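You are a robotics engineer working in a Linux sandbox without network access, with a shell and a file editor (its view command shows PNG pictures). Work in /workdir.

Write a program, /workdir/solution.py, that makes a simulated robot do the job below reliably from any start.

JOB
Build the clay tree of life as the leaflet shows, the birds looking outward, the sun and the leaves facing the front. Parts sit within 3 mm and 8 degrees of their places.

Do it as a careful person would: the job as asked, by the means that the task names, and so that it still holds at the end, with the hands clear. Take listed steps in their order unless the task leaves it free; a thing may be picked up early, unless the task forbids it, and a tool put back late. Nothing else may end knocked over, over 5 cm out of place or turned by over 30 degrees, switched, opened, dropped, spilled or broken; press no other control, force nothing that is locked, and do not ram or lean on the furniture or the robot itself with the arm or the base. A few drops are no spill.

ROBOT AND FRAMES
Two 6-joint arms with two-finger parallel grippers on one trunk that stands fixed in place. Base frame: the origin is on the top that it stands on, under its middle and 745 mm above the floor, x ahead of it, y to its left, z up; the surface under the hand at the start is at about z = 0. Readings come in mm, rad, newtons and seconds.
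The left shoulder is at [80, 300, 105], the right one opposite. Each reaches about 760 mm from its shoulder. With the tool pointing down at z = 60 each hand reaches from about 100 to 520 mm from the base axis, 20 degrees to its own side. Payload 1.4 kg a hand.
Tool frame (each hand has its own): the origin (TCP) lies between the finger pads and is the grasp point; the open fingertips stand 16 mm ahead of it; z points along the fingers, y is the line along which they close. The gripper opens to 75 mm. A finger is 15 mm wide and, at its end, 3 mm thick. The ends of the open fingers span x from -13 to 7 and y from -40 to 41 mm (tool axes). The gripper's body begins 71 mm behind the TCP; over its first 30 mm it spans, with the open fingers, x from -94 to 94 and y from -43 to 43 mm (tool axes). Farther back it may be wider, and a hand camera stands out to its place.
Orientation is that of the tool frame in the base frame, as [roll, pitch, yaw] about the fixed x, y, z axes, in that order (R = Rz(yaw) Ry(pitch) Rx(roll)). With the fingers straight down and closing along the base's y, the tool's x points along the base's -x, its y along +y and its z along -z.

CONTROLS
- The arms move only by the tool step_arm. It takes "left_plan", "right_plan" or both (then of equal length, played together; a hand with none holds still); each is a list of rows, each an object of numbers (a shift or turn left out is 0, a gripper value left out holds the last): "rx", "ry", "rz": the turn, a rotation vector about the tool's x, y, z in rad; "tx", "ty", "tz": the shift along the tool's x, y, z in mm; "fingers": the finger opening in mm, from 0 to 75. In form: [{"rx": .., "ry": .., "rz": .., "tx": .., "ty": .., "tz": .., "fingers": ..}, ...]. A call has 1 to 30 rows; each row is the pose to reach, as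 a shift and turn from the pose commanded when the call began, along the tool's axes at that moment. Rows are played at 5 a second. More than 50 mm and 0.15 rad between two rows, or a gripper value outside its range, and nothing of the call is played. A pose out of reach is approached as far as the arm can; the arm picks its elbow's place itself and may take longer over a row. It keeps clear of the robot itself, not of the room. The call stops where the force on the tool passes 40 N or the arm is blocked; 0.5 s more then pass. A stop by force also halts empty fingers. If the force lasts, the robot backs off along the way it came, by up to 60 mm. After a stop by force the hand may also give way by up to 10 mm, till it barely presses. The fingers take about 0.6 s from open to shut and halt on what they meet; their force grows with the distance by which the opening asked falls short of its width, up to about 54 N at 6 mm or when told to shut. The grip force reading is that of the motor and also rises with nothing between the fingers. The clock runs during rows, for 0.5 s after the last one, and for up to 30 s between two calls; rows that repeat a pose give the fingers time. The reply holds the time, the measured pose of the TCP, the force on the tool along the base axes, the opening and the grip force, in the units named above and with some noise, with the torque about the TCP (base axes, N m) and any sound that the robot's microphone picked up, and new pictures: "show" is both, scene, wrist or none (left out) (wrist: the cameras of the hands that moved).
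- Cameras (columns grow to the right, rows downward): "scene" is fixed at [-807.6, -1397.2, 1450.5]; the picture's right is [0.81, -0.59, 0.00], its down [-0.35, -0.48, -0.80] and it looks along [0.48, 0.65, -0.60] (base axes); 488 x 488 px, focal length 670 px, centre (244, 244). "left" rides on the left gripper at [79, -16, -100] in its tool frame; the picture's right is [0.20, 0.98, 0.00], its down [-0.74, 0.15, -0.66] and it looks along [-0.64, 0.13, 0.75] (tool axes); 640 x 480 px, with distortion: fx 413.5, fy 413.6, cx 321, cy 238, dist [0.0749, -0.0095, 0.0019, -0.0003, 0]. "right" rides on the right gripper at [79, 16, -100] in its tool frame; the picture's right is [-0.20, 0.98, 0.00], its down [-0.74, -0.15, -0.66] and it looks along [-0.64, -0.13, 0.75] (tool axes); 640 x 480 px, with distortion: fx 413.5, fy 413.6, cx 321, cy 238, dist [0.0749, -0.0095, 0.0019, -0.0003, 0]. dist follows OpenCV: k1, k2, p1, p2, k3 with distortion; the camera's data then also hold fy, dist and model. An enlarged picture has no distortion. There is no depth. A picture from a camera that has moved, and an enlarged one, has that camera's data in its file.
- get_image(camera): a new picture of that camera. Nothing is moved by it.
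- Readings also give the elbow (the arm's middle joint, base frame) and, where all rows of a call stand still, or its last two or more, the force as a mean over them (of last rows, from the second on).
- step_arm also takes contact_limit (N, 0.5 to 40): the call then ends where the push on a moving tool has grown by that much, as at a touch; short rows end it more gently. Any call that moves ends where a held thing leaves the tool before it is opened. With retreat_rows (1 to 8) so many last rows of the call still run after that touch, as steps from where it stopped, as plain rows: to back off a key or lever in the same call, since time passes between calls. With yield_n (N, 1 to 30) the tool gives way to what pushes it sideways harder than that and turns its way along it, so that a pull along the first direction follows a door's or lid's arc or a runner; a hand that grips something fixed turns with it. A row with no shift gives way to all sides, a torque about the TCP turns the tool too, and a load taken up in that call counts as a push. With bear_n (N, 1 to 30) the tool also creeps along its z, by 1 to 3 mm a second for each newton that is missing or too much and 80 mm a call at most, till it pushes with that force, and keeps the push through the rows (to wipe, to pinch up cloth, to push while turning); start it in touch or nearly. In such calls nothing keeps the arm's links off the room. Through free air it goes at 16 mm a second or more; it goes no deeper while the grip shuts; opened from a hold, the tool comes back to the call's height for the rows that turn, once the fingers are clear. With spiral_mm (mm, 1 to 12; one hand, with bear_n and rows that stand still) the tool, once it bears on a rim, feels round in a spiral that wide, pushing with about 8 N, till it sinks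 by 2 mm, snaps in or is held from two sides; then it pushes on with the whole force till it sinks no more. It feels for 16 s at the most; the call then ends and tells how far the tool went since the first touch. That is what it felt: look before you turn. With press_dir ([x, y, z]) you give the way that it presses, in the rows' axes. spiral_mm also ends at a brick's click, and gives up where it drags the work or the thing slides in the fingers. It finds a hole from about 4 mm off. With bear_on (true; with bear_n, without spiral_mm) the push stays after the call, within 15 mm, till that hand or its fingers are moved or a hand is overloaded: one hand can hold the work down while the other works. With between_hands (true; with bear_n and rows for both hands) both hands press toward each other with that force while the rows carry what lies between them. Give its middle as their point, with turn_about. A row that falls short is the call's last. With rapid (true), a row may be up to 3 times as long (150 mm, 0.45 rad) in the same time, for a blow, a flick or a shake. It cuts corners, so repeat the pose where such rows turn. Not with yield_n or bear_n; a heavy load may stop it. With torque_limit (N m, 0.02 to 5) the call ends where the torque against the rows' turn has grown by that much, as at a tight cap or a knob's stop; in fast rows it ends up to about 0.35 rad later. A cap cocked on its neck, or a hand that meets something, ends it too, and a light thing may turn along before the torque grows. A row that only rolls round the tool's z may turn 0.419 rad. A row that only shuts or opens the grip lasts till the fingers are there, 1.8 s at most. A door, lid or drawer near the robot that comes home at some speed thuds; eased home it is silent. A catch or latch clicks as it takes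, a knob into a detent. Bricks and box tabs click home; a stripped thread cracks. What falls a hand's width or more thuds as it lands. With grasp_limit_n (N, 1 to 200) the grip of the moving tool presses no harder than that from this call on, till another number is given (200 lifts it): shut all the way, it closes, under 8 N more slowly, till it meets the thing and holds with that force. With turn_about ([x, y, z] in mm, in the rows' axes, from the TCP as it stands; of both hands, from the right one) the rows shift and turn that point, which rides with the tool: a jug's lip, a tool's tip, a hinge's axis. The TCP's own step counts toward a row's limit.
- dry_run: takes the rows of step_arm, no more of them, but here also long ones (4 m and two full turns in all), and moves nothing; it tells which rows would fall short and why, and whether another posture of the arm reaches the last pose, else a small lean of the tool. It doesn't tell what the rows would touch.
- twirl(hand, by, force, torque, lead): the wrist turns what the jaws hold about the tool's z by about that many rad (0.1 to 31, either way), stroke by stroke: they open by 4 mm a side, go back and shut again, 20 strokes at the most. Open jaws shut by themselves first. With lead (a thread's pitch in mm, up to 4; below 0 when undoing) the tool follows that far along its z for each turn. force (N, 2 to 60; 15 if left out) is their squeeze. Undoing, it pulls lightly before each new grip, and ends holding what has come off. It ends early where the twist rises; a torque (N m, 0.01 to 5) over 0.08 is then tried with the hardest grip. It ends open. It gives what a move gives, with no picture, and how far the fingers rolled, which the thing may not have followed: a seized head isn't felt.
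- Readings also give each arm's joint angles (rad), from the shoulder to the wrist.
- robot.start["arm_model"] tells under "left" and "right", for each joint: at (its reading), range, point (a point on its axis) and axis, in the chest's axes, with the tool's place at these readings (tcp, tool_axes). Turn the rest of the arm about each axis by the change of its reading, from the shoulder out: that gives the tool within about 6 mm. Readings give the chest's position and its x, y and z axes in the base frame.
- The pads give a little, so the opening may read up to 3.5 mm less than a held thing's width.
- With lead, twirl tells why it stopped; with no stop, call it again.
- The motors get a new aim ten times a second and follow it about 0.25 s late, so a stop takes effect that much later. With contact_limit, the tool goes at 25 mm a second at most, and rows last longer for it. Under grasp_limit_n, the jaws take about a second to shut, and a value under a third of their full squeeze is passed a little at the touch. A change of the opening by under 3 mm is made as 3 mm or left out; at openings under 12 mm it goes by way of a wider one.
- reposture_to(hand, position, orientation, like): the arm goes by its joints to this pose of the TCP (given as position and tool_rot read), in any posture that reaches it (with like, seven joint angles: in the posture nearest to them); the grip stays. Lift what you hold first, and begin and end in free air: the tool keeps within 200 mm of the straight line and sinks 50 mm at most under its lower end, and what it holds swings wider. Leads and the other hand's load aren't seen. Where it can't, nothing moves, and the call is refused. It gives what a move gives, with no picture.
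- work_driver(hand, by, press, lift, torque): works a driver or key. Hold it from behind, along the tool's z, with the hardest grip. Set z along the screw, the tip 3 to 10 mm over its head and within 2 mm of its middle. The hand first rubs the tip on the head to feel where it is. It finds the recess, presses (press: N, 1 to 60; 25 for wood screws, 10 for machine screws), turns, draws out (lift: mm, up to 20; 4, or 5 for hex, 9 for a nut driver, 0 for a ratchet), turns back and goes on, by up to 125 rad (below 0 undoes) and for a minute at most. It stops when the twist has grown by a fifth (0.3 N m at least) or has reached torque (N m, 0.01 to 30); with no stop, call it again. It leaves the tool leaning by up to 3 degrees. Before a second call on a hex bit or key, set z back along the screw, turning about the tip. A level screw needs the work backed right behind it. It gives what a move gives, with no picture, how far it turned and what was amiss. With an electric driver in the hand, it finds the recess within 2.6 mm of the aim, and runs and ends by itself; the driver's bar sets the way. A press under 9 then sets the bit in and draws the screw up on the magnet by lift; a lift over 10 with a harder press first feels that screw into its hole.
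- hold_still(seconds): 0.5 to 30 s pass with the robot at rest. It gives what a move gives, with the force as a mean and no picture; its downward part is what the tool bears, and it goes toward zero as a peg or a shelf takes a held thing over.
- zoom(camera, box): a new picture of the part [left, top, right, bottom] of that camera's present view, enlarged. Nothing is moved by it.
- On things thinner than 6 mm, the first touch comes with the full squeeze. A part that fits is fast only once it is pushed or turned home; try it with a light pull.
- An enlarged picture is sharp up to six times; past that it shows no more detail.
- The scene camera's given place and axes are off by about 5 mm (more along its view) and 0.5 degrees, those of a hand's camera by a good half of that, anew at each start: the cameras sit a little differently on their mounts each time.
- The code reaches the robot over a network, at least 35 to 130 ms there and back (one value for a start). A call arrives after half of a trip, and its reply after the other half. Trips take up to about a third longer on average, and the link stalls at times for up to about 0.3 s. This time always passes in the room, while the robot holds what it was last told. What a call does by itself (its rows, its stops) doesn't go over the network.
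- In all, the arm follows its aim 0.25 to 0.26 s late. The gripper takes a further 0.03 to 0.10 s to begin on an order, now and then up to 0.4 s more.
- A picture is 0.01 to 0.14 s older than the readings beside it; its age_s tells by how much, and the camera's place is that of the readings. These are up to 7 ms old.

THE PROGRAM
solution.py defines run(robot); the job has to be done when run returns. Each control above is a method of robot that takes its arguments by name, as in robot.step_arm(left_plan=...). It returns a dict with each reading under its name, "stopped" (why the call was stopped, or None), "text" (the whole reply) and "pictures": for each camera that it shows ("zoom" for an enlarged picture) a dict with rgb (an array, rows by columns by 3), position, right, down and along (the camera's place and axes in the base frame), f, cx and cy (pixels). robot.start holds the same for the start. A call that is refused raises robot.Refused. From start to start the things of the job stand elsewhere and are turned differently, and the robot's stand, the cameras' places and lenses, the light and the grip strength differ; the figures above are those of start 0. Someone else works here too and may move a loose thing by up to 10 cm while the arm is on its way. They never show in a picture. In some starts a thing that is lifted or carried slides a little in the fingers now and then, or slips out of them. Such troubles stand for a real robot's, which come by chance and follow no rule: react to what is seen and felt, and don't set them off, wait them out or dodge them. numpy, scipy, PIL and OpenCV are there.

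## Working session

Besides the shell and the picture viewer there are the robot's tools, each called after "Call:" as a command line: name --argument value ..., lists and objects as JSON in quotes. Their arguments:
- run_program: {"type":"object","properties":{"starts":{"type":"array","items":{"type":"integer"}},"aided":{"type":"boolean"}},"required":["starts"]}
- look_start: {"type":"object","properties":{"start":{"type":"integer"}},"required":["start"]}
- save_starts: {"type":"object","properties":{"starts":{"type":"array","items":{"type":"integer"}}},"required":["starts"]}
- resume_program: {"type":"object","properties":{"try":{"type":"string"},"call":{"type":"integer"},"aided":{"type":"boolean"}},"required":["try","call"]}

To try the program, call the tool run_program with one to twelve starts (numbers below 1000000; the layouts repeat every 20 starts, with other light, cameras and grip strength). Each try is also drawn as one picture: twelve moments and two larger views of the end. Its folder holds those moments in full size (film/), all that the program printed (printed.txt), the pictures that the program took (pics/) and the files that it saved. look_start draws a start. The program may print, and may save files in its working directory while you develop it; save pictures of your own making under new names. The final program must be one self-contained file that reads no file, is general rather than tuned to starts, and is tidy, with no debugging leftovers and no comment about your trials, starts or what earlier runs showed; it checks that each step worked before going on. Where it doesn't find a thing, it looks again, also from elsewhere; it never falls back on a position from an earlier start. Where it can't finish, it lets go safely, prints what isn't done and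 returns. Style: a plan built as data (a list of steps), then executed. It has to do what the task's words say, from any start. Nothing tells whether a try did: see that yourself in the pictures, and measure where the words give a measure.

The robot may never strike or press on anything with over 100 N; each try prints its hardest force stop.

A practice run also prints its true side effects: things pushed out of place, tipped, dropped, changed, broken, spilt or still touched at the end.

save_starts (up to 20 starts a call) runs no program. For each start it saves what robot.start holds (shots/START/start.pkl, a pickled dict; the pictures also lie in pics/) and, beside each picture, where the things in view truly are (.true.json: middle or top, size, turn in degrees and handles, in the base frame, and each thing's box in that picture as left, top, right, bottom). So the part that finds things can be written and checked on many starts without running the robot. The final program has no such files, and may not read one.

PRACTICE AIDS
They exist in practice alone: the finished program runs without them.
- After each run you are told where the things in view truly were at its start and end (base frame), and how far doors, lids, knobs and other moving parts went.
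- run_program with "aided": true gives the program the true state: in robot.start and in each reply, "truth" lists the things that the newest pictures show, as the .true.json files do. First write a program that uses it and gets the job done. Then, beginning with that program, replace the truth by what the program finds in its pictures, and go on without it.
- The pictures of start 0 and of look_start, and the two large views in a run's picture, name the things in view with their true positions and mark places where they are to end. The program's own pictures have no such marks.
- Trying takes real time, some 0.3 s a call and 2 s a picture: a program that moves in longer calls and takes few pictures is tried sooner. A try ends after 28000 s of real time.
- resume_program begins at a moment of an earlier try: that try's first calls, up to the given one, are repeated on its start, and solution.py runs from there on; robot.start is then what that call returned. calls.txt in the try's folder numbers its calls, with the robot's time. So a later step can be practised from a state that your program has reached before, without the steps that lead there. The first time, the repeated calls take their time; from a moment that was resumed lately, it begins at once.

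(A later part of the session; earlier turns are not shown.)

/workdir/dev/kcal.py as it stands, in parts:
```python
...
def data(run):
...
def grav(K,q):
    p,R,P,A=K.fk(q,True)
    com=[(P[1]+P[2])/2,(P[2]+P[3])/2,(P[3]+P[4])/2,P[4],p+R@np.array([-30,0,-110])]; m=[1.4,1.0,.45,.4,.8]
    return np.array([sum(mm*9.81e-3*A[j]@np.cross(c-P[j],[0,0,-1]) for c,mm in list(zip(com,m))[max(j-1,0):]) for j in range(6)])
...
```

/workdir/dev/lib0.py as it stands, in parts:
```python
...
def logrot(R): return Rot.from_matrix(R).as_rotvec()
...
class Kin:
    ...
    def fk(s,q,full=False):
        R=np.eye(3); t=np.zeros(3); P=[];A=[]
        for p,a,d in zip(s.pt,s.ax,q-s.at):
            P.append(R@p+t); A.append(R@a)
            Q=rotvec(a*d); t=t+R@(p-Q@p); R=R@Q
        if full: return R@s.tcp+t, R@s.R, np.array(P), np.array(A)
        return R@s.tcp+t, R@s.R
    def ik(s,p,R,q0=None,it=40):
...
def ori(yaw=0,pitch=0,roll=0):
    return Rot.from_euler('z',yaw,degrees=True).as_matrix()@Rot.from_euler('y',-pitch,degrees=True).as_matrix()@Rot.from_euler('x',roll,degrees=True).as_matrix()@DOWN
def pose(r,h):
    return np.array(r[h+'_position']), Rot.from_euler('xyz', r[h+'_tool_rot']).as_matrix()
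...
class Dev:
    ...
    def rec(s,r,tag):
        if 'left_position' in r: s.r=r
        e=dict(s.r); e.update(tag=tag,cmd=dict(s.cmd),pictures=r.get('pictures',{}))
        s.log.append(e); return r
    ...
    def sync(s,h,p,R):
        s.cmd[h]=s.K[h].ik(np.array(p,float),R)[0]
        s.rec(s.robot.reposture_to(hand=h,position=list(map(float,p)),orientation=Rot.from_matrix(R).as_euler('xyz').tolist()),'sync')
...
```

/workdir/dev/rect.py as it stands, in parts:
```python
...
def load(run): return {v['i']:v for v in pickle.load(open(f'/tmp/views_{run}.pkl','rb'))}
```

```bash
cd /workdir/dev && python3 - <<'EOF'
from lib0 import *
np.set_printoptions(precision=2,suppress=True)
d=pickle.load(open('../shots/0/start.pkl','rb')); K={h:Kin(d['arm_model'][h]) for h in ('left','right')}
def o2(yaw,pit,roll): return Rot.from_euler('z',yaw,degrees=True).as_matrix()@Rot.from_euler('x',roll,degrees=True).as_matrix()@ori(0,pit)
for h,p,yaw in (('left',(330,189,213),-90),('left',(330,189,213),90),('left',(330,1,213),-90),('right',(330,1,213),90),('right',(330,189,213),90),('right',(330,95,220),90),('left',(330,95,220),-90),('left',(330,95,220),-75),('left',(330,177,226),-60)):
    print(h,p,yaw)
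    for roll in ((0,5,10,15,20) if yaw<0 else (0,-10,-20)):
        o=[]
        for pit in range(0,71,10):
            q,e,m=K[h].ik(np.array(p,float),o2(yaw,pit,roll)); o.append('%5.2f(%d)'%(m.min(),m.argmin()+1) if e<.1 else '   -    ')
        print('  roll',roll,*o)
EOF
```

```text
left (330, 189, 213) -90
  roll 0 -0.16(4) -0.09(4) -0.04(4)  0.00(4)  0.03(4)  0.02(4) -0.02(4) -0.15(4)
  roll 5 -0.07(4)  0.00(4)  0.06(4)  0.10(4)  0.12(4)  0.11(4)  0.06(4) -0.08(4)
  roll 10  0.02(4)  0.10(4)  0.16(4)  0.20(4)  0.22(4)  0.21(4)  0.15(4) -0.01(4)
  roll 15  0.11(4)  0.19(4)  0.25(4)  0.29(4)  0.31(4)  0.30(4)  0.24(4)  0.07(4)
  roll 20  0.20(4)  0.28(4)  0.35(4)  0.39(4)  0.41(4)  0.39(4)  0.33(4)  0.11(6)
left (330, 189, 213) 90
  roll 0 -0.14(4) -0.23(4) -0.33(4) -0.45(4) -0.59(4) -0.73(4) -0.88(4) -1.01(4)
  roll -10  0.04(4) -0.05(4) -0.16(4) -0.30(4) -0.46(4) -0.63(4) -0.80(4) -0.96(4)
  roll -20  0.20(6)  0.07(6) -0.09(6) -0.26(6) -0.45(6) -0.66(6) -0.88(6) -1.08(6)
left (330, 1, 213) -90
  roll 0    -        -     -0.04(4)  0.20(4)  0.42(4)  0.64(4)  0.73(5)  0.59(5)
  roll 5    -     -0.21(4)  0.08(4)  0.30(4)  0.50(4)  0.71(4)  0.77(5)  0.63(5)
  roll 10    -     -0.06(4)  0.18(4)  0.39(4)  0.59(4)  0.79(4)  0.82(5)  0.66(5)
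  roll 15 -0.24(4)  0.06(4)  0.28(4)  0.48(4)  0.67(4)  0.86(4)  0.87(5)  0.70(5)
  roll 20 -0.09(4)  0.17(4)  0.38(4)  0.57(4)  0.75(4)  0.94(4)  0.92(5)  0.74(5)
right (330, 1, 213) 90
  roll 0    -        -     -0.05(4)  0.20(4)  0.42(4)  0.64(4)  0.73(5)  0.59(5)
  roll -10    -     -0.06(4)  0.18(4)  0.39(4)  0.59(4)  0.79(4)  0.83(5)  0.67(5)
  roll -20 -0.10(4)  0.16(4)  0.38(4)  0.57(4)  0.76(4)  0.94(4)  0.92(5)  0.74(5)
right (330, 189, 213) 90
  roll 0    -        -        -        -        -      0.57(4)  0.99(4)  0.92(5)
  roll -10    -        -        -        -        -      0.74(4)  1.09(4)  1.01(5)
  roll -20    -        -        -        -      0.55(4)  0.91(4)  1.21(4)  1.09(5)
right (330, 95, 220) 90
  roll 0    -        -        -        -      0.36(4)  0.68(4)  0.88(5)  0.78(5)
  roll -10    -        -        -      0.22(4)  0.54(4)  0.82(4)  0.99(5)  0.87(5)
  roll -20    -        -      0.09(4)  0.45(4)  0.72(4)  0.96(4)  1.10(5)  0.95(5)
left (330, 95, 220) -90
  roll 0 -0.31(4) -0.15(4) -0.01(4)  0.12(4)  0.25(4)  0.38(4)  0.52(4)  0.38(5)
  roll 5 -0.20(4) -0.04(4)  0.09(4)  0.22(4)  0.34(4)  0.47(4)  0.59(5)  0.40(5)
  roll 10 -0.09(4)  0.06(4)  0.19(4)  0.32(4)  0.44(4)  0.56(4)  0.62(5)  0.42(5)
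  roll 15  0.00(4)  0.15(4)  0.29(4)  0.41(4)  0.53(4)  0.64(4)  0.65(5)  0.44(5)
  roll 20  0.10(4)  0.24(4)  0.38(4)  0.50(4)  0.62(4)  0.73(4)  0.68(5)  0.47(5)
left (330, 95, 220) -75
  roll 0 -0.34(4) -0.12(4)  0.07(4)  0.26(4)  0.44(4)  0.63(4)  0.75(5)  0.60(5)
  roll 5 -0.25(4) -0.04(4)  0.15(4)  0.33(4)  0.51(4)  0.69(4)  0.80(5)  0.65(5)
  roll 10 -0.16(4)  0.04(4)  0.23(4)  0.40(4)  0.58(4)  0.76(4)  0.86(5)  0.69(5)
  roll 15 -0.09(4)  0.11(4)  0.30(4)  0.47(4)  0.64(4)  0.82(4)  0.91(5)  0.73(5)
  roll 20 -0.01(4)  0.19(4)  0.37(4)  0.54(4)  0.71(4)  0.88(4)  0.93(3)  0.77(5)
left (330, 177, 226) -60
  roll 0 -0.26(4) -0.08(4)  0.08(4)  0.24(4)  0.40(4)  0.57(4)  0.74(5)  0.59(5)
  roll 5 -0.19(4) -0.02(4)  0.14(4)  0.31(4)  0.46(4)  0.63(4)  0.80(5)  0.63(5)
  roll 10 -0.13(4)  0.04(4)  0.21(4)  0.37(4)  0.52(4)  0.69(4)  0.86(5)  0.68(5)
  roll 15 -0.08(4)  0.10(4)  0.27(4)  0.43(4)  0.58(4)  0.74(4)  0.91(4)  0.72(5)
  roll 20 -0.02(4)  0.16(4)  0.33(4)  0.49(4)  0.64(4)  0.79(4)  0.87(3)  0.73(3)
```

```bash
cd /workdir/dev
python3 - <<'EOF'
from kcal import *
for run in ('006_start0','006_start1','006_start2'):
    K,D=data(run)
    for h in D:
        d=D[h]; lag=np.array([e['cmd']-e['q'] for e in d])*1e3; G=np.array([grav(K[h],e['q']) for e in d])
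        print(run,h,*['| %4.1f(%.1f) %5.1f(%.1f)'%(l[l>0].mean(),l[l>0].std(),l[l<0].mean(),l[l<0].std()) for l in lag.T], '%.2f'%np.corrcoef(np.abs(lag[:,1]),G[:,1])[0,1], np.polyfit(G[:,1],np.abs(lag[:,1]),1))
EOF
```

```text
006_start0 left |  5.7(1.9)  -6.3(2.7) | 13.7(2.5) -14.4(5.6) | 15.4(2.3) -21.4(4.1) | 11.7(3.0) -12.2(3.6) | 10.9(2.3) -11.1(4.0) | 11.8(2.1) -11.8(2.5) 0.71 [2.14 3.25]
006_start0 right |  5.3(2.0)  -6.0(1.5) | 12.9(3.1) -13.1(6.9) | 13.6(2.0) -20.8(3.8) | 11.0(2.9) -10.5(2.8) | 11.7(3.6) -11.4(3.0) | 10.0(2.4) -10.5(2.2) 0.70 [1.73 4.42]
006_start1 left |  6.4(1.7)  -7.1(3.5) | 12.7(1.8) -13.2(5.7) | 14.6(3.4) -19.0(3.6) | 13.8(2.9) -14.2(4.7) |  9.9(3.1) -11.9(2.5) | 14.0(2.2) -13.6(3.3) 0.67 [1.85 3.94]
006_start1 right |  8.5(2.2)  -8.2(1.6) | 15.0(4.1) -14.0(7.7) | 11.1(4.6) -18.2(7.4) | 13.8(4.8) -12.2(3.6) | 11.9(2.9) -13.7(2.2) | 12.9(3.2) -12.7(2.4) 0.79 [2.49 1.43]
006_start2 left |  6.6(3.1)  -5.5(2.5) | 15.2(4.1) -14.0(5.4) | 14.2(3.1) -22.5(4.4) | 10.4(4.2) -11.1(2.7) | 11.2(3.7) -11.9(3.1) | 12.5(2.0) -10.2(2.8) 0.77 [2.41 2.52]
006_start2 right |  7.2(3.3)  -8.4(2.3) | 14.3(3.3) -13.8(6.0) | 14.5(3.7) -22.6(4.2) | 14.5(4.7) -15.5(3.5) | 10.7(3.7) -12.2(2.7) | 12.2(4.0) -12.7(2.2) 0.62 [1.66 5.09]
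```

```bash
cd /workdir
cat dev/lib0.py > solution.py; cat >> solution.py <<'EOF'
def run(robot):
    d=Dev(robot); rng=np.random.default_rng(1); out=[]
    d.sync('left',[330,260,170],ori(-30,25)); d.sync('right',[330,-100,170],ori(35,25))
    F=np.array([6.5,14,17.5,13,11.5,12])*1e-3; bias=np.array([0,0,-3.5e-3,0,0,0])
    def q(h):
        p,R=pose(d.r,h); qr=np.array(d.r[h+'_joint angles'])[J]
        return (d.K[h].ik(p,R,qr)[0]+qr)/2
    for i in range(360):
        n=(1,2,4)[i%3]; single=(i//3)%2; plans={}; rec={}
        for h in d.K:
            K=d.K[h]; q0=q(h); a=rng.uniform(.8,2.0,6)*rng.choice([-1,1],6)
            if single: a*=np.arange(6)==rng.integers(5)
            qs=[q0+bias+a*F]*n+[q0+bias+a*F*.2]*2
            p0,R0=K.fk(d.cmd[h]); rows=[]
            for x in qs:
                p,R=K.fk(x); t=R0.T@(p-p0); rv=logrot(R0.T@R); rows.append(dict(tx=t[0],ty=t[1],tz=t[2],rx=rv[0],ry=rv[1],rz=rv[2]))
            plans[h+'_plan']=rows; d.cmd[h]=qs[-1]; rec[h]=(q0,a)
        d.r=robot.step_arm(**plans)
        for h in d.K: out.append((h,n,single,rec[h][1],(q(h)-rec[h][0])*1e3))
    pickle.dump(out,open('log.pkl','wb'))
EOF
```

```text
(no output)
```

Call:
run_program --starts '[3]'

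```text
start 3: the program ran to its end; ended at 524 s after 362 calls; force stops 0; side effects: none; picture: runs/008_start3/film.png
truly, at the start (base frame, mm): tree trunk middle [330.0, 95.0, 90.0], turned -90.0 degrees; long bough middle [460.0, 315.0, 35.0], turned -90.0 degrees; trunk bead middle [330.0, 462.0, 29.0], turned -90.0 degrees; short bough middle [460.0, -260.0, 32.0], turned -90.0 degrees; clay sun middle [330.0, -342.0, 47.0], turned -90.0 degrees; clay leaf middle [330.0, 289.0, 37.0], turned -90.0 degrees; pink clay flower middle [245.0, 346.0, 33.0], turned -90.0 degrees; candle holder middle [245.0, 288.0, 29.0], turned -90.0 degrees; yellow clay flower middle [245.0, 404.0, 33.0], turned -90.0 degrees; clay bird middle [330.0, 347.0, 37.0], turned -90.0 degrees; thin candle middle [245.0, 462.0, 47.0], turned -90.0 degrees; clay leaf middle [245.0, -283.0, 37.0], turned -90.0 degrees; candle holder middle [330.0, -226.0, 29.0], turned -90.0 degrees; clay bird middle [245.0, -225.0, 37.0], turned -90.0 degrees; thin candle middle [245.0, -342.0, 47.0], turned -90.0 degrees; clay pear middle [330.0, 404.0, 33.0], turned -90.0 degrees
truly, at the end (base frame, mm): tree trunk middle [330.0, 95.0, 90.0], turned -90.0 degrees; long bough middle [460.0, 315.0, 35.0], turned -90.0 degrees; trunk bead middle [330.0, 462.0, 29.0], turned -90.0 degrees; short bough middle [460.0, -260.0, 32.0], turned -90.0 degrees; clay sun middle [330.0, -342.0, 47.0], turned -90.0 degrees; pink clay flower middle [245.0, 346.0, 33.0], turned -90.0 degrees; candle holder middle [245.0, 288.0, 29.0], turned -90.0 degrees; yellow clay flower middle [245.0, 404.0, 33.0], turned -90.0 degrees; clay bird middle [330.0, 347.0, 37.0], turned -90.0 degrees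; thin candle middle [245.0, 462.0, 47.0], turned -90.0 degrees; clay leaf middle [245.0, -283.0, 37.0], turned -90.0 degrees; pink clay flower middle [330.0, -168.0, 33.0], turned -90.0 degrees; candle holder middle [330.0, -226.0, 29.0], turned -90.0 degrees; yellow clay flower middle [245.0, -168.0, 33.0], turned -90.0 degrees; clay bird middle [245.0, -225.0, 37.0], turned -90.0 degrees; thin candle middle [245.0, -342.0, 47.0], turned -90.0 degrees
```

```bash
cd /workdir; python3 - <<'EOF'
import pickle,numpy as np
O=pickle.load(open('runs/008_start3/log.pkl','rb'))
for single in (0,1):
  for n in (1,2,4):
    S=[o for o in O if o[1]==n and o[2]==single]; A=np.array([o[3] for o in S]); D=np.array([o[4] for o in S])
    print('single',single,'rows',n, 'others rms',np.round(np.sqrt(np.nanmean(np.where(A==0,D,np.nan)**2,0)),2) if single else '')
    for j in range(6-single):
        m=D[:,j]*np.sign(A[:,j]); a=np.abs(A[:,j]); bins=np.arange(.8,2.01,.2 if not single else .4)
        print('  J%d'%(j+1),*['%.1f:%5.1f+-%3.1f'%((lo+hi)/2,m[(a>lo)&(a<=hi)].mean(),m[(a>lo)&(a<=hi)].std()) for lo,hi in zip(bins,bins[1:])])
EOF
```

```text
single 0 rows 1 others rms 
  J1 0.9:  0.5+-1.1 1.1:  0.7+-0.8 1.3:  0.7+-0.9 1.5:  1.1+-1.2 1.7:  1.4+-1.2 1.9:  1.4+-1.4
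  J2 0.9:  0.2+-0.5 1.1:  0.3+-0.6 1.3:  0.3+-0.5 1.5:  0.7+-1.2 1.7:  0.4+-0.6 1.9:  1.8+-2.2
  J3 0.9:  0.1+-0.5 1.1: -0.0+-0.8 1.3:  0.5+-0.9 1.5:  1.4+-1.7 1.7:  1.6+-2.1 1.9:  4.8+-3.4
  J4 0.9:  0.3+-0.6 1.1:  0.9+-2.9 1.3:  0.3+-0.6 1.5:  0.6+-1.1 1.7:  1.0+-1.2 1.9:  2.1+-1.9
  J5 0.9:  0.6+-1.0 1.1:  0.9+-0.7 1.3:  0.8+-0.7 1.5:  1.2+-1.0 1.7:  1.4+-0.8 1.9:  2.0+-1.7
  J6 0.9:  0.3+-0.5 1.1:  0.1+-0.6 1.3:  0.0+-0.4 1.5:  0.5+-0.8 1.7:  0.8+-0.9 1.9:  1.3+-0.9
single 0 rows 2 others rms 
  J1 0.9:  0.4+-0.9 1.1:  0.8+-1.2 1.3:  0.9+-1.0 1.5:  0.9+-0.9 1.7:  1.6+-1.1 1.9:  2.3+-1.5
  J2 0.9:  0.2+-0.6 1.1:  0.5+-2.0 1.3:  1.2+-2.6 1.5:  2.0+-2.7 1.7:  4.3+-3.9 1.9:  8.0+-3.6
  J3 0.9:  0.7+-1.0 1.1:  0.9+-1.5 1.3:  4.6+-3.9 1.5:  6.6+-4.1 1.7: 12.4+-4.2 1.9: 13.6+-3.4
  J4 0.9:  0.4+-0.9 1.1:  0.1+-0.8 1.3:  1.0+-1.7 1.5:  3.9+-2.4 1.7:  3.9+-2.0 1.9:  6.3+-2.3
  J5 0.9:  0.4+-1.0 1.1:  1.4+-1.0 1.3:  1.8+-1.4 1.5:  3.0+-1.8 1.7:  3.6+-1.6 1.9:  5.3+-1.9
  J6 0.9:  0.2+-0.8 1.1:  0.4+-0.8 1.3:  0.5+-0.9 1.5:  1.5+-1.6 1.7:  2.8+-2.0 1.9:  4.1+-2.0
single 0 rows 4 others rms 
  J1 0.9:  0.8+-1.0 1.1:  0.6+-1.3 1.3:  1.2+-1.6 1.5:  1.7+-1.9 1.7:  2.3+-1.7 1.9:  3.2+-1.9
  J2 0.9:  0.5+-0.8 1.1:  0.5+-1.1 1.3:  1.6+-1.8 1.5:  3.1+-2.6 1.7:  3.8+-3.5 1.9:  8.5+-3.9
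  J3 0.9:  0.5+-0.9 1.1:  2.1+-2.7 1.3:  5.9+-3.6 1.5:  8.1+-4.6 1.7: 12.3+-4.6 1.9: 15.0+-4.3
  J4 0.9:  0.6+-0.9 1.1:  0.7+-1.4 1.3:  1.7+-2.0 1.5:  5.1+-2.6 1.7:  6.5+-2.3 1.9:  9.1+-3.9
  J5 0.9:  0.3+-1.0 1.1:  1.5+-2.4 1.3:  2.6+-1.8 1.5:  3.8+-2.6 1.7:  5.1+-2.1 1.9:  6.9+-2.6
  J6 0.9:  0.4+-1.1 1.1:  0.2+-0.9 1.3:  0.6+-1.1 1.5:  2.6+-2.1 1.7:  4.4+-2.8 1.9:  6.5+-2.9
single 1 rows 1 others rms [1.19 0.56 0.47 0.49 0.86 0.62]
  J1 1.0:  0.5+-0.4 1.4:  1.2+-1.1 1.8:  0.9+-0.8
  J2 1.0:  0.4+-0.4 1.4:  0.5+-0.5 1.8:  0.6+-0.8
  J3 1.0:  0.2+-0.4 1.4:  1.0+-0.5 1.8:  3.4+-1.7
  J4 1.0:  0.2+-0.3 1.4:  0.3+-0.4 1.8:  1.5+-1.7
  J5 1.0:  0.5+-0.7 1.4:  0.7+-0.9 1.8:  2.2+-1.1
single 1 rows 2 others rms [1.18 0.43 0.53 0.51 0.73 0.57]
  J1 1.0:  0.2+-0.8 1.4:  1.3+-1.5 1.8:  2.3+-1.5
  J2 1.0:  0.2+-0.3 1.4:  1.8+-2.0 1.8:  4.7+-3.3
  J3 1.0:  1.4+-1.8 1.4:  4.1+-3.3 1.8: 14.0+-4.2
  J4 1.0: -0.2+-0.1 1.4:  0.9+-2.1 1.8:  5.8+-2.4
  J5 1.0:  0.6+-0.8 1.4:  2.0+-1.2 1.8:  6.0+-0.9
single 1 rows 4 others rms [1.   0.59 0.55 0.52 0.65 0.58]
  J1 1.0:  1.3+-0.6 1.4:  1.4+-1.1 1.8:  2.8+-0.7
  J2 1.0:  0.2+-0.4 1.4:  1.5+-2.4 1.8:  7.8+-2.5
  J3 1.0:  3.9+-2.5 1.4:  8.0+-3.6 1.8: 16.9+-2.5
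  J4 1.0:  0.7+-0.7 1.4:  3.5+-4.5 1.8:  4.2+-2.6
  J5 1.0:  0.3+-0.6 1.4:  3.4+-2.6 1.8:  5.4+-2.2
```

```bash
cd /workdir && ls -la . src dev runs && wc -l src/* dev/*.py
```

```text
.:
total 44
drwxr-xr-x  8 agent agent 4096 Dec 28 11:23 .
drwxr-xr-x 22 root  root  4096 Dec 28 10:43 ..
drwxr-xr-x  2 agent agent 4096 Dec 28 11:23 dev
drwxr-xr-x  2 agent agent 4096 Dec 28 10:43 pics
drwxr-xr-x 12 agent agent 4096 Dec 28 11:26 runs
drwxr-xr-x 22 agent agent 4096 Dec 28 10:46 shots
-rw-r--r--  1 agent agent 5281 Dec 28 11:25 solution.py
drwxr-xr-x  2 agent agent 4096 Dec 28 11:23 src
drwxr-xr-x  3 agent agent 4096 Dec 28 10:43 start0

dev:
total 68
drwxr-xr-x 2 agent agent 4096 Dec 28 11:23 .
drwxr-xr-x 8 agent agent 4096 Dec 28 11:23 ..
-rw-r--r-- 1 agent agent 1283 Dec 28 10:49 base.py
-rw-r--r-- 1 agent agent 3454 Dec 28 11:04 grid.py
-rw-r--r-- 1 agent agent 2370 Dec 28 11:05 kcal.py
-rw-r--r-- 1 agent agent 2189 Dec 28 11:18 kcal2.py
-rw-r--r-- 1 agent agent 2329 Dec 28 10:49 kin.py
-rw-r--r-- 1 agent agent 4210 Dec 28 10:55 lib0.py
-rw-r--r-- 1 agent agent 7010 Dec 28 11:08 lib1.py
-rw-r--r-- 1 agent agent  635 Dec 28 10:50 mont.py
-rw-r--r-- 1 agent agent 2493 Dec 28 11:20 poses.py
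-rw-r--r-- 1 agent agent 1796 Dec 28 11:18 rect.py
-rw-r--r-- 1 agent agent  906 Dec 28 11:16 show.py
-rw-r--r-- 1 agent agent  737 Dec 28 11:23 t1.py
-rw-r--r-- 1 agent agent 2167 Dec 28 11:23 vt.py

runs:
total 48
drwxr-xr-x 12 agent agent 4096 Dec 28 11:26 .
drwxr-xr-x  8 agent agent 4096 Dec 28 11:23 ..
drwxr-xr-x  3 agent agent 4096 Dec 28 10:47 002_start1
drwxr-xr-x  4 agent agent 4096 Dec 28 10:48 003_start0
drwxr-xr-x  4 agent agent 4096 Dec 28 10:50 004_start4
drwxr-xr-x  4 agent agent 4096 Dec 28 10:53 005_start0
drwxr-xr-x  4 agent agent 4096 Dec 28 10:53 005_start1
drwxr-xr-x  4 agent agent 4096 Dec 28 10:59 006_start0
drwxr-xr-x  4 agent agent 4096 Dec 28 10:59 006_start1
drwxr-xr-x  4 agent agent 4096 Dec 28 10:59 006_start2
drwxr-xr-x  4 agent agent 4096 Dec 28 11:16 007_start17
drwxr-xr-x  4 agent agent 4096 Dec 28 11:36 008_start3

src:
total 40
drwxr-xr-x 2 agent agent  4096 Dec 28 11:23 .
drwxr-xr-x 8 agent agent  4096 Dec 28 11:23 ..
-rw-r--r-- 1 agent agent  1876 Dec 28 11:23 a_geometry.py
-rw-r--r-- 1 agent agent  5531 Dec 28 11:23 b_mesh.py
-rw-r--r-- 1 agent agent  5182 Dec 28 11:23 c_models.py
-rw-r--r-- 1 agent agent 11093 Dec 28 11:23 d_vision.py
   72 src/a_geometry.py
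  113 src/b_mesh.py
   79 src/c_models.py
  213 src/d_vision.py
   24 dev/base.py
   60 dev/grid.py
   39 dev/kcal.py
   33 dev/kcal2.py
   49 dev/kin.py
   78 dev/lib0.py
  126 dev/lib1.py
   15 dev/mont.py
   44 dev/poses.py
   28 dev/rect.py
   16 dev/show.py
   10 dev/t1.py
   29 dev/vt.py
 1028 total
```

```bash
cd /workdir && cat src/a_geometry.py src/b_mesh.py src/c_models.py
```

```text
import cv2
import numpy as np
from scipy.optimize import least_squares
from scipy.spatial.transform import Rotation

# --------------------------------------------------------------------------- geometry

X, Y, Z = np.eye(3)


def unit(v):
    v = np.asarray(v, float)
    return v / np.maximum(np.linalg.norm(v, axis=-1, keepdims=True), 1e-12)


def turn(vector):
    """Rotation matrix of a rotation vector."""
    return cv2.Rodrigues(np.asarray(vector, float))[0]


def turn_vector(matrix):
    return Rotation.from_matrix(matrix).as_rotvec()


def spin(degrees):
    return turn(Z * np.radians(degrees))


def turn_onto(a, b):
    """The shortest rotation that takes direction a to direction b."""
    axis = np.cross(a, b)
    return turn(unit(axis) * np.arctan2(np.linalg.norm(axis), np.dot(a, b)))


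def angle_between(a, b):
    return np.degrees(np.arccos(np.clip(unit(a) @ unit(b), -1, 1)))


def wrap(value, period):
    return (value + period / 2) % period - period / 2


class Pose:
    """A rigid transform: position p (mm) and rotation matrix R."""

    def __init__(self, p=(0, 0, 0), R=np.eye(3)):
        self.p, self.R = np.array(p, float), np.array(R, float)

    def __mul__(self, other):
        return Pose(self.p + self.R @ other.p, self.R @ other.R)

    def __call__(self, points):
        return np.asarray(points, float) @ self.R.T + self.p

    def inverse(self):
        return Pose(-self.R.T @ self.p, self.R.T)

    def shifted(self, by):
        return Pose(self.p + by, self.R)

    def towards(self, other, share):
        return Pose(self.p + share * (other.p - self.p), turn(share * turn_vector(other.R @ self.R.T)) @ self.R)

    @property
    def yaw(self):
        return np.degrees(np.arctan2(self.R[1, 0] - self.R[0, 1], self.R[0, 0] + self.R[1, 1]))

    @property
    def tilt(self):
        return angle_between(self.R[:, 2], Z)


# --------------------------------------------------------------------------- shapes of the things

COLOURS = dict(
    orange=(175, 80, 35), pink=(190, 62, 120), yellow=(200, 155, 35), green=(62, 125, 42), lime=(135, 160, 50),
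    red=(175, 48, 48), blue=(52, 82, 175), purple=(88, 50, 130), teal=(38, 112, 125), white=(185, 183, 180),
    clay=(165, 85, 58), wood=(145, 112, 68), gold=(180, 125, 28), dark=(40, 36, 34))
COLOUR_NAMES = list(COLOURS)


def skin(rings, colour):
    """Triangles over a stack of closed rings of points; colour is one name, or one for each band."""
    rings = np.asarray(rings, float)
    count, n = rings.shape[:2]
    k, i = (a.ravel() for a in np.meshgrid(np.arange(count - 1), np.arange(n), indexing='ij'))
    a, b = k * n + i, k * n + (i + 1) % n
    names = [colour] * (count - 1) if isinstance(colour, str) else colour
    paint = np.array([COLOUR_NAMES.index(name) for name in names])[k]
    return rings.reshape(-1, 3), np.r_[np.c_[a, b, b + n], np.c_[a, b + n, a + n]], np.r_[paint, paint]


def lathe(colour, sides, profile, at=(0, 0, 0), axis=Z, phase=0, petals=0):
    """A turned body. The profile runs (radius, height[, ripple]) from the bottom over the outside to the top."""
    t = (np.arange(sides) + phase) * 2 * np.pi / sides
    rings = []
    for r, z, *ripple in profile:
        r = r + sum(ripple) * np.cos(petals * t)
        rings.append(np.c_[r * np.cos(t), r * np.sin(t), np.full(sides, z)])
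    return skin(np.array(rings) @ turn_onto(Z, axis).T + at, colour)


def slab(colour, corners, half, bevel, at=(0, 0, 0), mirror=False):
    """A convex plate that faces x, with corners (y, z) running from +y over the top, and eased edges."""
    c = np.array(corners, float)
    if mirror:
        c = np.r_[c, (c * [-1, 1])[::-1]]
    out = unit(np.roll(c, -1, 0) - c) @ [[0, -1], [1, 0]]
    mitre = out + np.roll(out, 1, 0)
    inner = c - bevel * mitre / (mitre * out).sum(1, keepdims=True)
    middle = np.tile(c.mean(0), (len(c), 1))
    layers = [(middle, -half), (inner, -half), (c, bevel - half), (c, half - bevel), (inner, half), (middle, half)]
    return skin(np.array([np.c_[np.full(len(c), x), ring] for ring, x in layers]) + at, colour)


def block(colour, layers):
    """An upright bar from layers (half length in x, half length in y, cut off the corners, height)."""
    signs = np.array([(1, 1), (1, 1), (-1, 1), (-1, 1), (-1, -1), (-1, -1), (1, -1), (1, -1)])
    cuts = np.array([(0, 1), (1, 0), (1, 0), (0, 1)] * 2)
    return skin([np.c_[signs * ([a, b] - cuts * cut), np.full(8, z)] for a, b, cut, z in layers], colour)


def hub(colour, sides, profile, hole):
    """A turned body with a square hole through it."""
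    t = np.arange(sides) * 2 * np.pi / sides
    circle = np.c_[np.cos(t), np.sin(t)]
    square = hole * circle / np.abs(circle).max(1, keepdims=True)
    layers = [(square, profile[0][1])] + [(r * circle, z) for r, z in profile] + [(square, profile[-1][1])]
    return skin([np.c_[ring, np.full(sides, z)] for ring, z in layers + layers[:1]], colour)


def branch(colour, radius, path, sides=12):
    """A round limb along a path of (y, z)."""
    path = np.c_[np.zeros(len(path)), path]
    legs = unit(np.diff(path, axis=0))
    along = unit(np.r_[legs[:1], legs[:-1] + legs[1:], legs[-1:]])
    t = np.arange(sides)[:, None] * 2 * np.pi / sides
    rings = [p + radius * (np.cos(t) * X + np.sin(t) * np.cross(a, X)) for p, a in zip(path, along)]
    return skin([np.tile(path[0], (sides, 1))] + rings + [np.tile(path[-1], (sides, 1))], colour)


def knob(colour, at, radius):
    profile = [(0, -1), (.4, -1), (1, -.25), (1, .25), (.4, 1), (0, 1)]
    return lathe(colour, 8, np.array(profile) * radius, at)


def around(count, solid, axis=Z, centre=(0, 0, 0)):
    """Copies of a solid, evenly spaced round an axis."""
    points, faces, paint = solid
    return merge([((points - centre) @ turn(axis * 2 * np.pi * k / count).T + centre, faces, paint)
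                  for k in range(count)])


def merge(solids):
    starts = np.cumsum([0] + [len(s[0]) for s in solids])
    return (np.concatenate([s[0] for s in solids]), np.concatenate([s[1] + k for s, k in zip(solids, starts)]),
            np.concatenate([s[2] for s in solids]))


class Shape:
    """A coloured triangle mesh that knows which of its edges show from a viewpoint."""

    def __init__(self, *solids):
        self.points, faces, paint = merge(solids)
        a, b, c = self.points[faces].transpose(1, 0, 2)
        normals = np.cross(b - a, c - a)
        real = np.linalg.norm(normals, axis=1) > 1e-6
        self.faces, self.paint, self.normals = faces[real], paint[real], unit(normals[real])
        _, first, same = np.unique(self.points.round(4) + 0.0, axis=0, return_index=True, return_inverse=True)
        ends = np.sort(first[same.ravel()][self.faces[:, [0, 1, 1, 2, 2, 0]].reshape(-1, 2)], axis=1)
        order = np.lexsort(ends.T)
        pair = np.flatnonzero((ends[order[:-1]] == ends[order[1:]]).all(1))
        self.edges = ends[order[pair]]
        self.sides = np.c_[order[pair], order[pair + 1]] // 3
        left, right = self.sides.T
        self.sharp = ((self.normals[left] * self.normals[right]).sum(1) < .6) | (self.paint[left] != self.paint[right])

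    def facing(self, eye):
        return ((eye - self.points[self.faces[:, 0]]) * self.normals).sum(1) > 0

    def drawn_edges(self, eye):
        front = self.facing(eye)[self.sides]
        return np.flatnonzero((front[:, 0] != front[:, 1]) | (front.all(1) & self.sharp))


def peg():
    return lathe('wood', 12, [(0, -14), (2.0, -14), (3.0, -12.5), (3.0, 0), (0, 0)])


def flower(petals, heart):
    return Shape(
        peg(), lathe('green', 16, [(0, 0), (6.8, 0), (6.8, 8.0), (9.0, 12.0), (0, 12.0)]),
        lathe(petals, 48, [(0, 12.0), (9.0, 12.0, 0.8), (16.0, 15.0, 1.4), (16.0, 23.0, 1.4), (13.0, 26.0, 1.2),
                           (5.0, 24.0, 0.4), (0, 24.0)], petals=8),
        lathe(heart, 8, [(0, 23), (5.3, 24), (5.3, 26.5), (2.2, 29.5), (0, 29.5)]))


def socket(y, z):
    body = lathe(['white'] * 6 + ['dark'] * 2, 20, [(0, -22), (9.5, -22), (12.5, -18.0), (12.5, -2.5), (10.8, 0),
                                                    (4.6, 0), (3.5, -1.1), (3.5, -16), (0, -16)], (0, y, z))
    return merge([body, knob('pink', (12.2, y, z - 11.5), 3.0), knob('pink', (-12.2, y, z - 11.5), 3.0)])


def bough(sockets, limbs, dots):
    half = [socket(y, z) for y, z in sockets] + [branch('teal', 7.8, path) for path in limbs]
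    half += [knob('yellow', (x, y, z), 2.5) for y, z in dots for x in (-7.8, 7.8)]
    return Shape(hub('teal', 24, [(15.5, 0), (18.5, 4.0), (18.5, 18.0), (15.5, 22)], 7.5), around(2, merge(half)))


def make_shapes():
    return {
        'trunk': Shape(
            block('clay', [(0, 0, 0, 0), (52.5, 65.0, 0, 0), (52.5, 65.0, 0, 22), (0, 0, 0, 22)]),
            *[lathe('dark', 16, [(0, 22), (3.5, 22), (3.5, 22.05), (0, 22.05)], (-32.0, y, 0)) for y in (40, -40)],
            lathe('teal', 24, [(0, 22), (27.5, 22), (18.0, 37.0), (16.0, 46.0), (20.0, 60), (0, 60)]),
            around(10, knob('white', (0, 17.5, 41.5), 3.0)),
            block('wood', [(7.0, 7.0, 0.7, 60), (7.0, 7.0, 0.7, 161.0), (6.2, 6.2, 0.5, 162), (0, 0, 0, 162)])),
        'long bough': bough([(56.0, 22.0), (102.0, 32.0), (148.0, 52.0)],
                            [[(17, 10.0), (46, 9.0)], [(67, 9.0), (79.0, 9.0), (89.0, 19.0)],
                             [(113, 19.0), (125.0, 19.0), (135.0, 40.0)]], [(31.0, 10.0), (79.0, 9.0), (125.0, 19.0)]),
        'short bough': bough([(50.0, 28.0), (94.0, 46.0)],
                             [[(17, 11.0), (28.0, 11.0), (38.0, 16.0)], [(61, 15.0), (72.0, 15.0), (81.0, 34.0)]],
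                             [(28.0, 11.0), (72.0, 15.0)]),
        'bead': Shape(lathe(['purple'] * 3 + ['gold'] + ['purple'] * 5, 20, [
            (10.3, 0), (15.5, 0), (14.0, 6.0), (20.5, 18.5), (20.5, 21.5), (14.0, 34.0), (15.7, 40), (10.3, 40),
            (10.3, 20), (10.3, 0)])),
        'sun': Shape(
            lathe('gold', 20, [(0, 0), (15.5, 0), (18.5, 4.0), (18.5, 17.0), (12.0, 24.0), (0, 24.0)]),
            lathe('gold', 24, [(0, -6.0), (20.0, -6.0), (20.0, 6.0), (0, 6.0)], (0, 0, 47.0), X),
            around(12, slab('orange', [(4.3, 66.0), (0, 76.0), (-4.3, 66.0)], 4.0, 0.3), X, (0, 0, 47.0)),
            *[lathe('dark', 12, [(0, -6.1), (2.0, -6.1), (2.0, -6), (0, -6)], (0, y, 50.5), X) for y in (5.5, -5.5)]),
        'holder': Shape(peg(), lathe('orange', 20, [
            (0, 0), (6.5, 0), (9.0, 3.0), (17.0, 6.0), (17.0, 9.0), (12.3, 9.0), (12.3, 22), (9.0, 22), (7.5, 20.0),
            (7.5, 9), (0, 9)])),
        'candle': Shape(lathe('white', 16, [(0, 0), (6.0, 0), (7.0, 1.0), (7.0, 69.0), (3.0, 76), (0, 76)]),
                        lathe('white', 6, [(0, 76), (0.7, 76), (0.7, 83.0), (0, 83.0)])),
        'pink flower': flower('pink', 'yellow'),
        'yellow flower': flower('yellow', 'pink'),
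        'pear': Shape(peg(), lathe('lime', 16, [(0, 0), (6.0, 0), (10.5, 4.0), (12.0, 8.0), (12.0, 16.0), (6.5, 24.0),
                                                (5.0, 29.0), (2.5, 30.0), (0, 30.0)]),
                      lathe('dark', 6, [(0, 30), (0.9, 30), (0.9, 35.0), (0, 35.0)])),
        'apple': Shape(peg(), lathe('red', 16, [(0, 0), (7.0, 0), (11.0, 3.0), (12.8, 7.0), (12.8, 19.0), (8.0, 25.0),
                                                (0, 25.0)]),
                       lathe('dark', 6, [(0, 25), (0.9, 25), (0.9, 30.0), (0, 30.0)])),
        'leaf': Shape(peg(), lathe('green', 16, [(0, 0), (7.2, 0), (6.3, 6.0), (0, 6.0)]),
                      slab('green', [(4.0, 5.0), (11.0, 16.0), (10.8, 21.0), (0.6, 38.0)], 4.5, 0.6, mirror=True),
                      around(2, slab('white', [(0.7, 8.0), (0.7, 31.0)], 0.1, 0.01, (-4.6, 0, 0), mirror=True))),
        'bird': Shape(
            peg(), lathe('yellow', 16, [(0, 0), (7.2, 0), (5.5, 9.0), (0, 9.0)]),
            lathe('blue', 16, [(0, -17.0), (4.0, -17.0), (8.5, -12.0), (10.7, -4.0), (10.0, 5.0), (6.5, 12.0),
                               (3.0, 16.0), (0, 16.0)], (0, 0, 18.0), Y),
            lathe('blue', 12, [(0, -7.5), (3.2, -7.5), (7.5, -2.2), (7.5, 2.2), (3.2, 7.5), (0, 7.5)],
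                  (0, -12.5, 30.5)),
            lathe('yellow', 8, [(0, 0), (2.5, 0), (0.3, 8.0), (0, 8.0)], (0, -19.0, 30.5), -Y),
            slab('pink', [(15.0, 16.0), (27.5, 28.0), (22.0, 35.0), (11.0, 21.0)], 3.0, 0.4),
            *[slab('white', [(11.0, 17.0), (-4.0, 19.5), (-6.5, 17.0), (-2.5, 12.0)], 0.8, 0.2, (x, 0, 0))
              for x in (10.2, -10.2)],
            *[knob('dark', (x, -15.0, 32.0), 1.3) for x in (6.8, -6.8)]),
    }


SHAPES = make_shapes()
```

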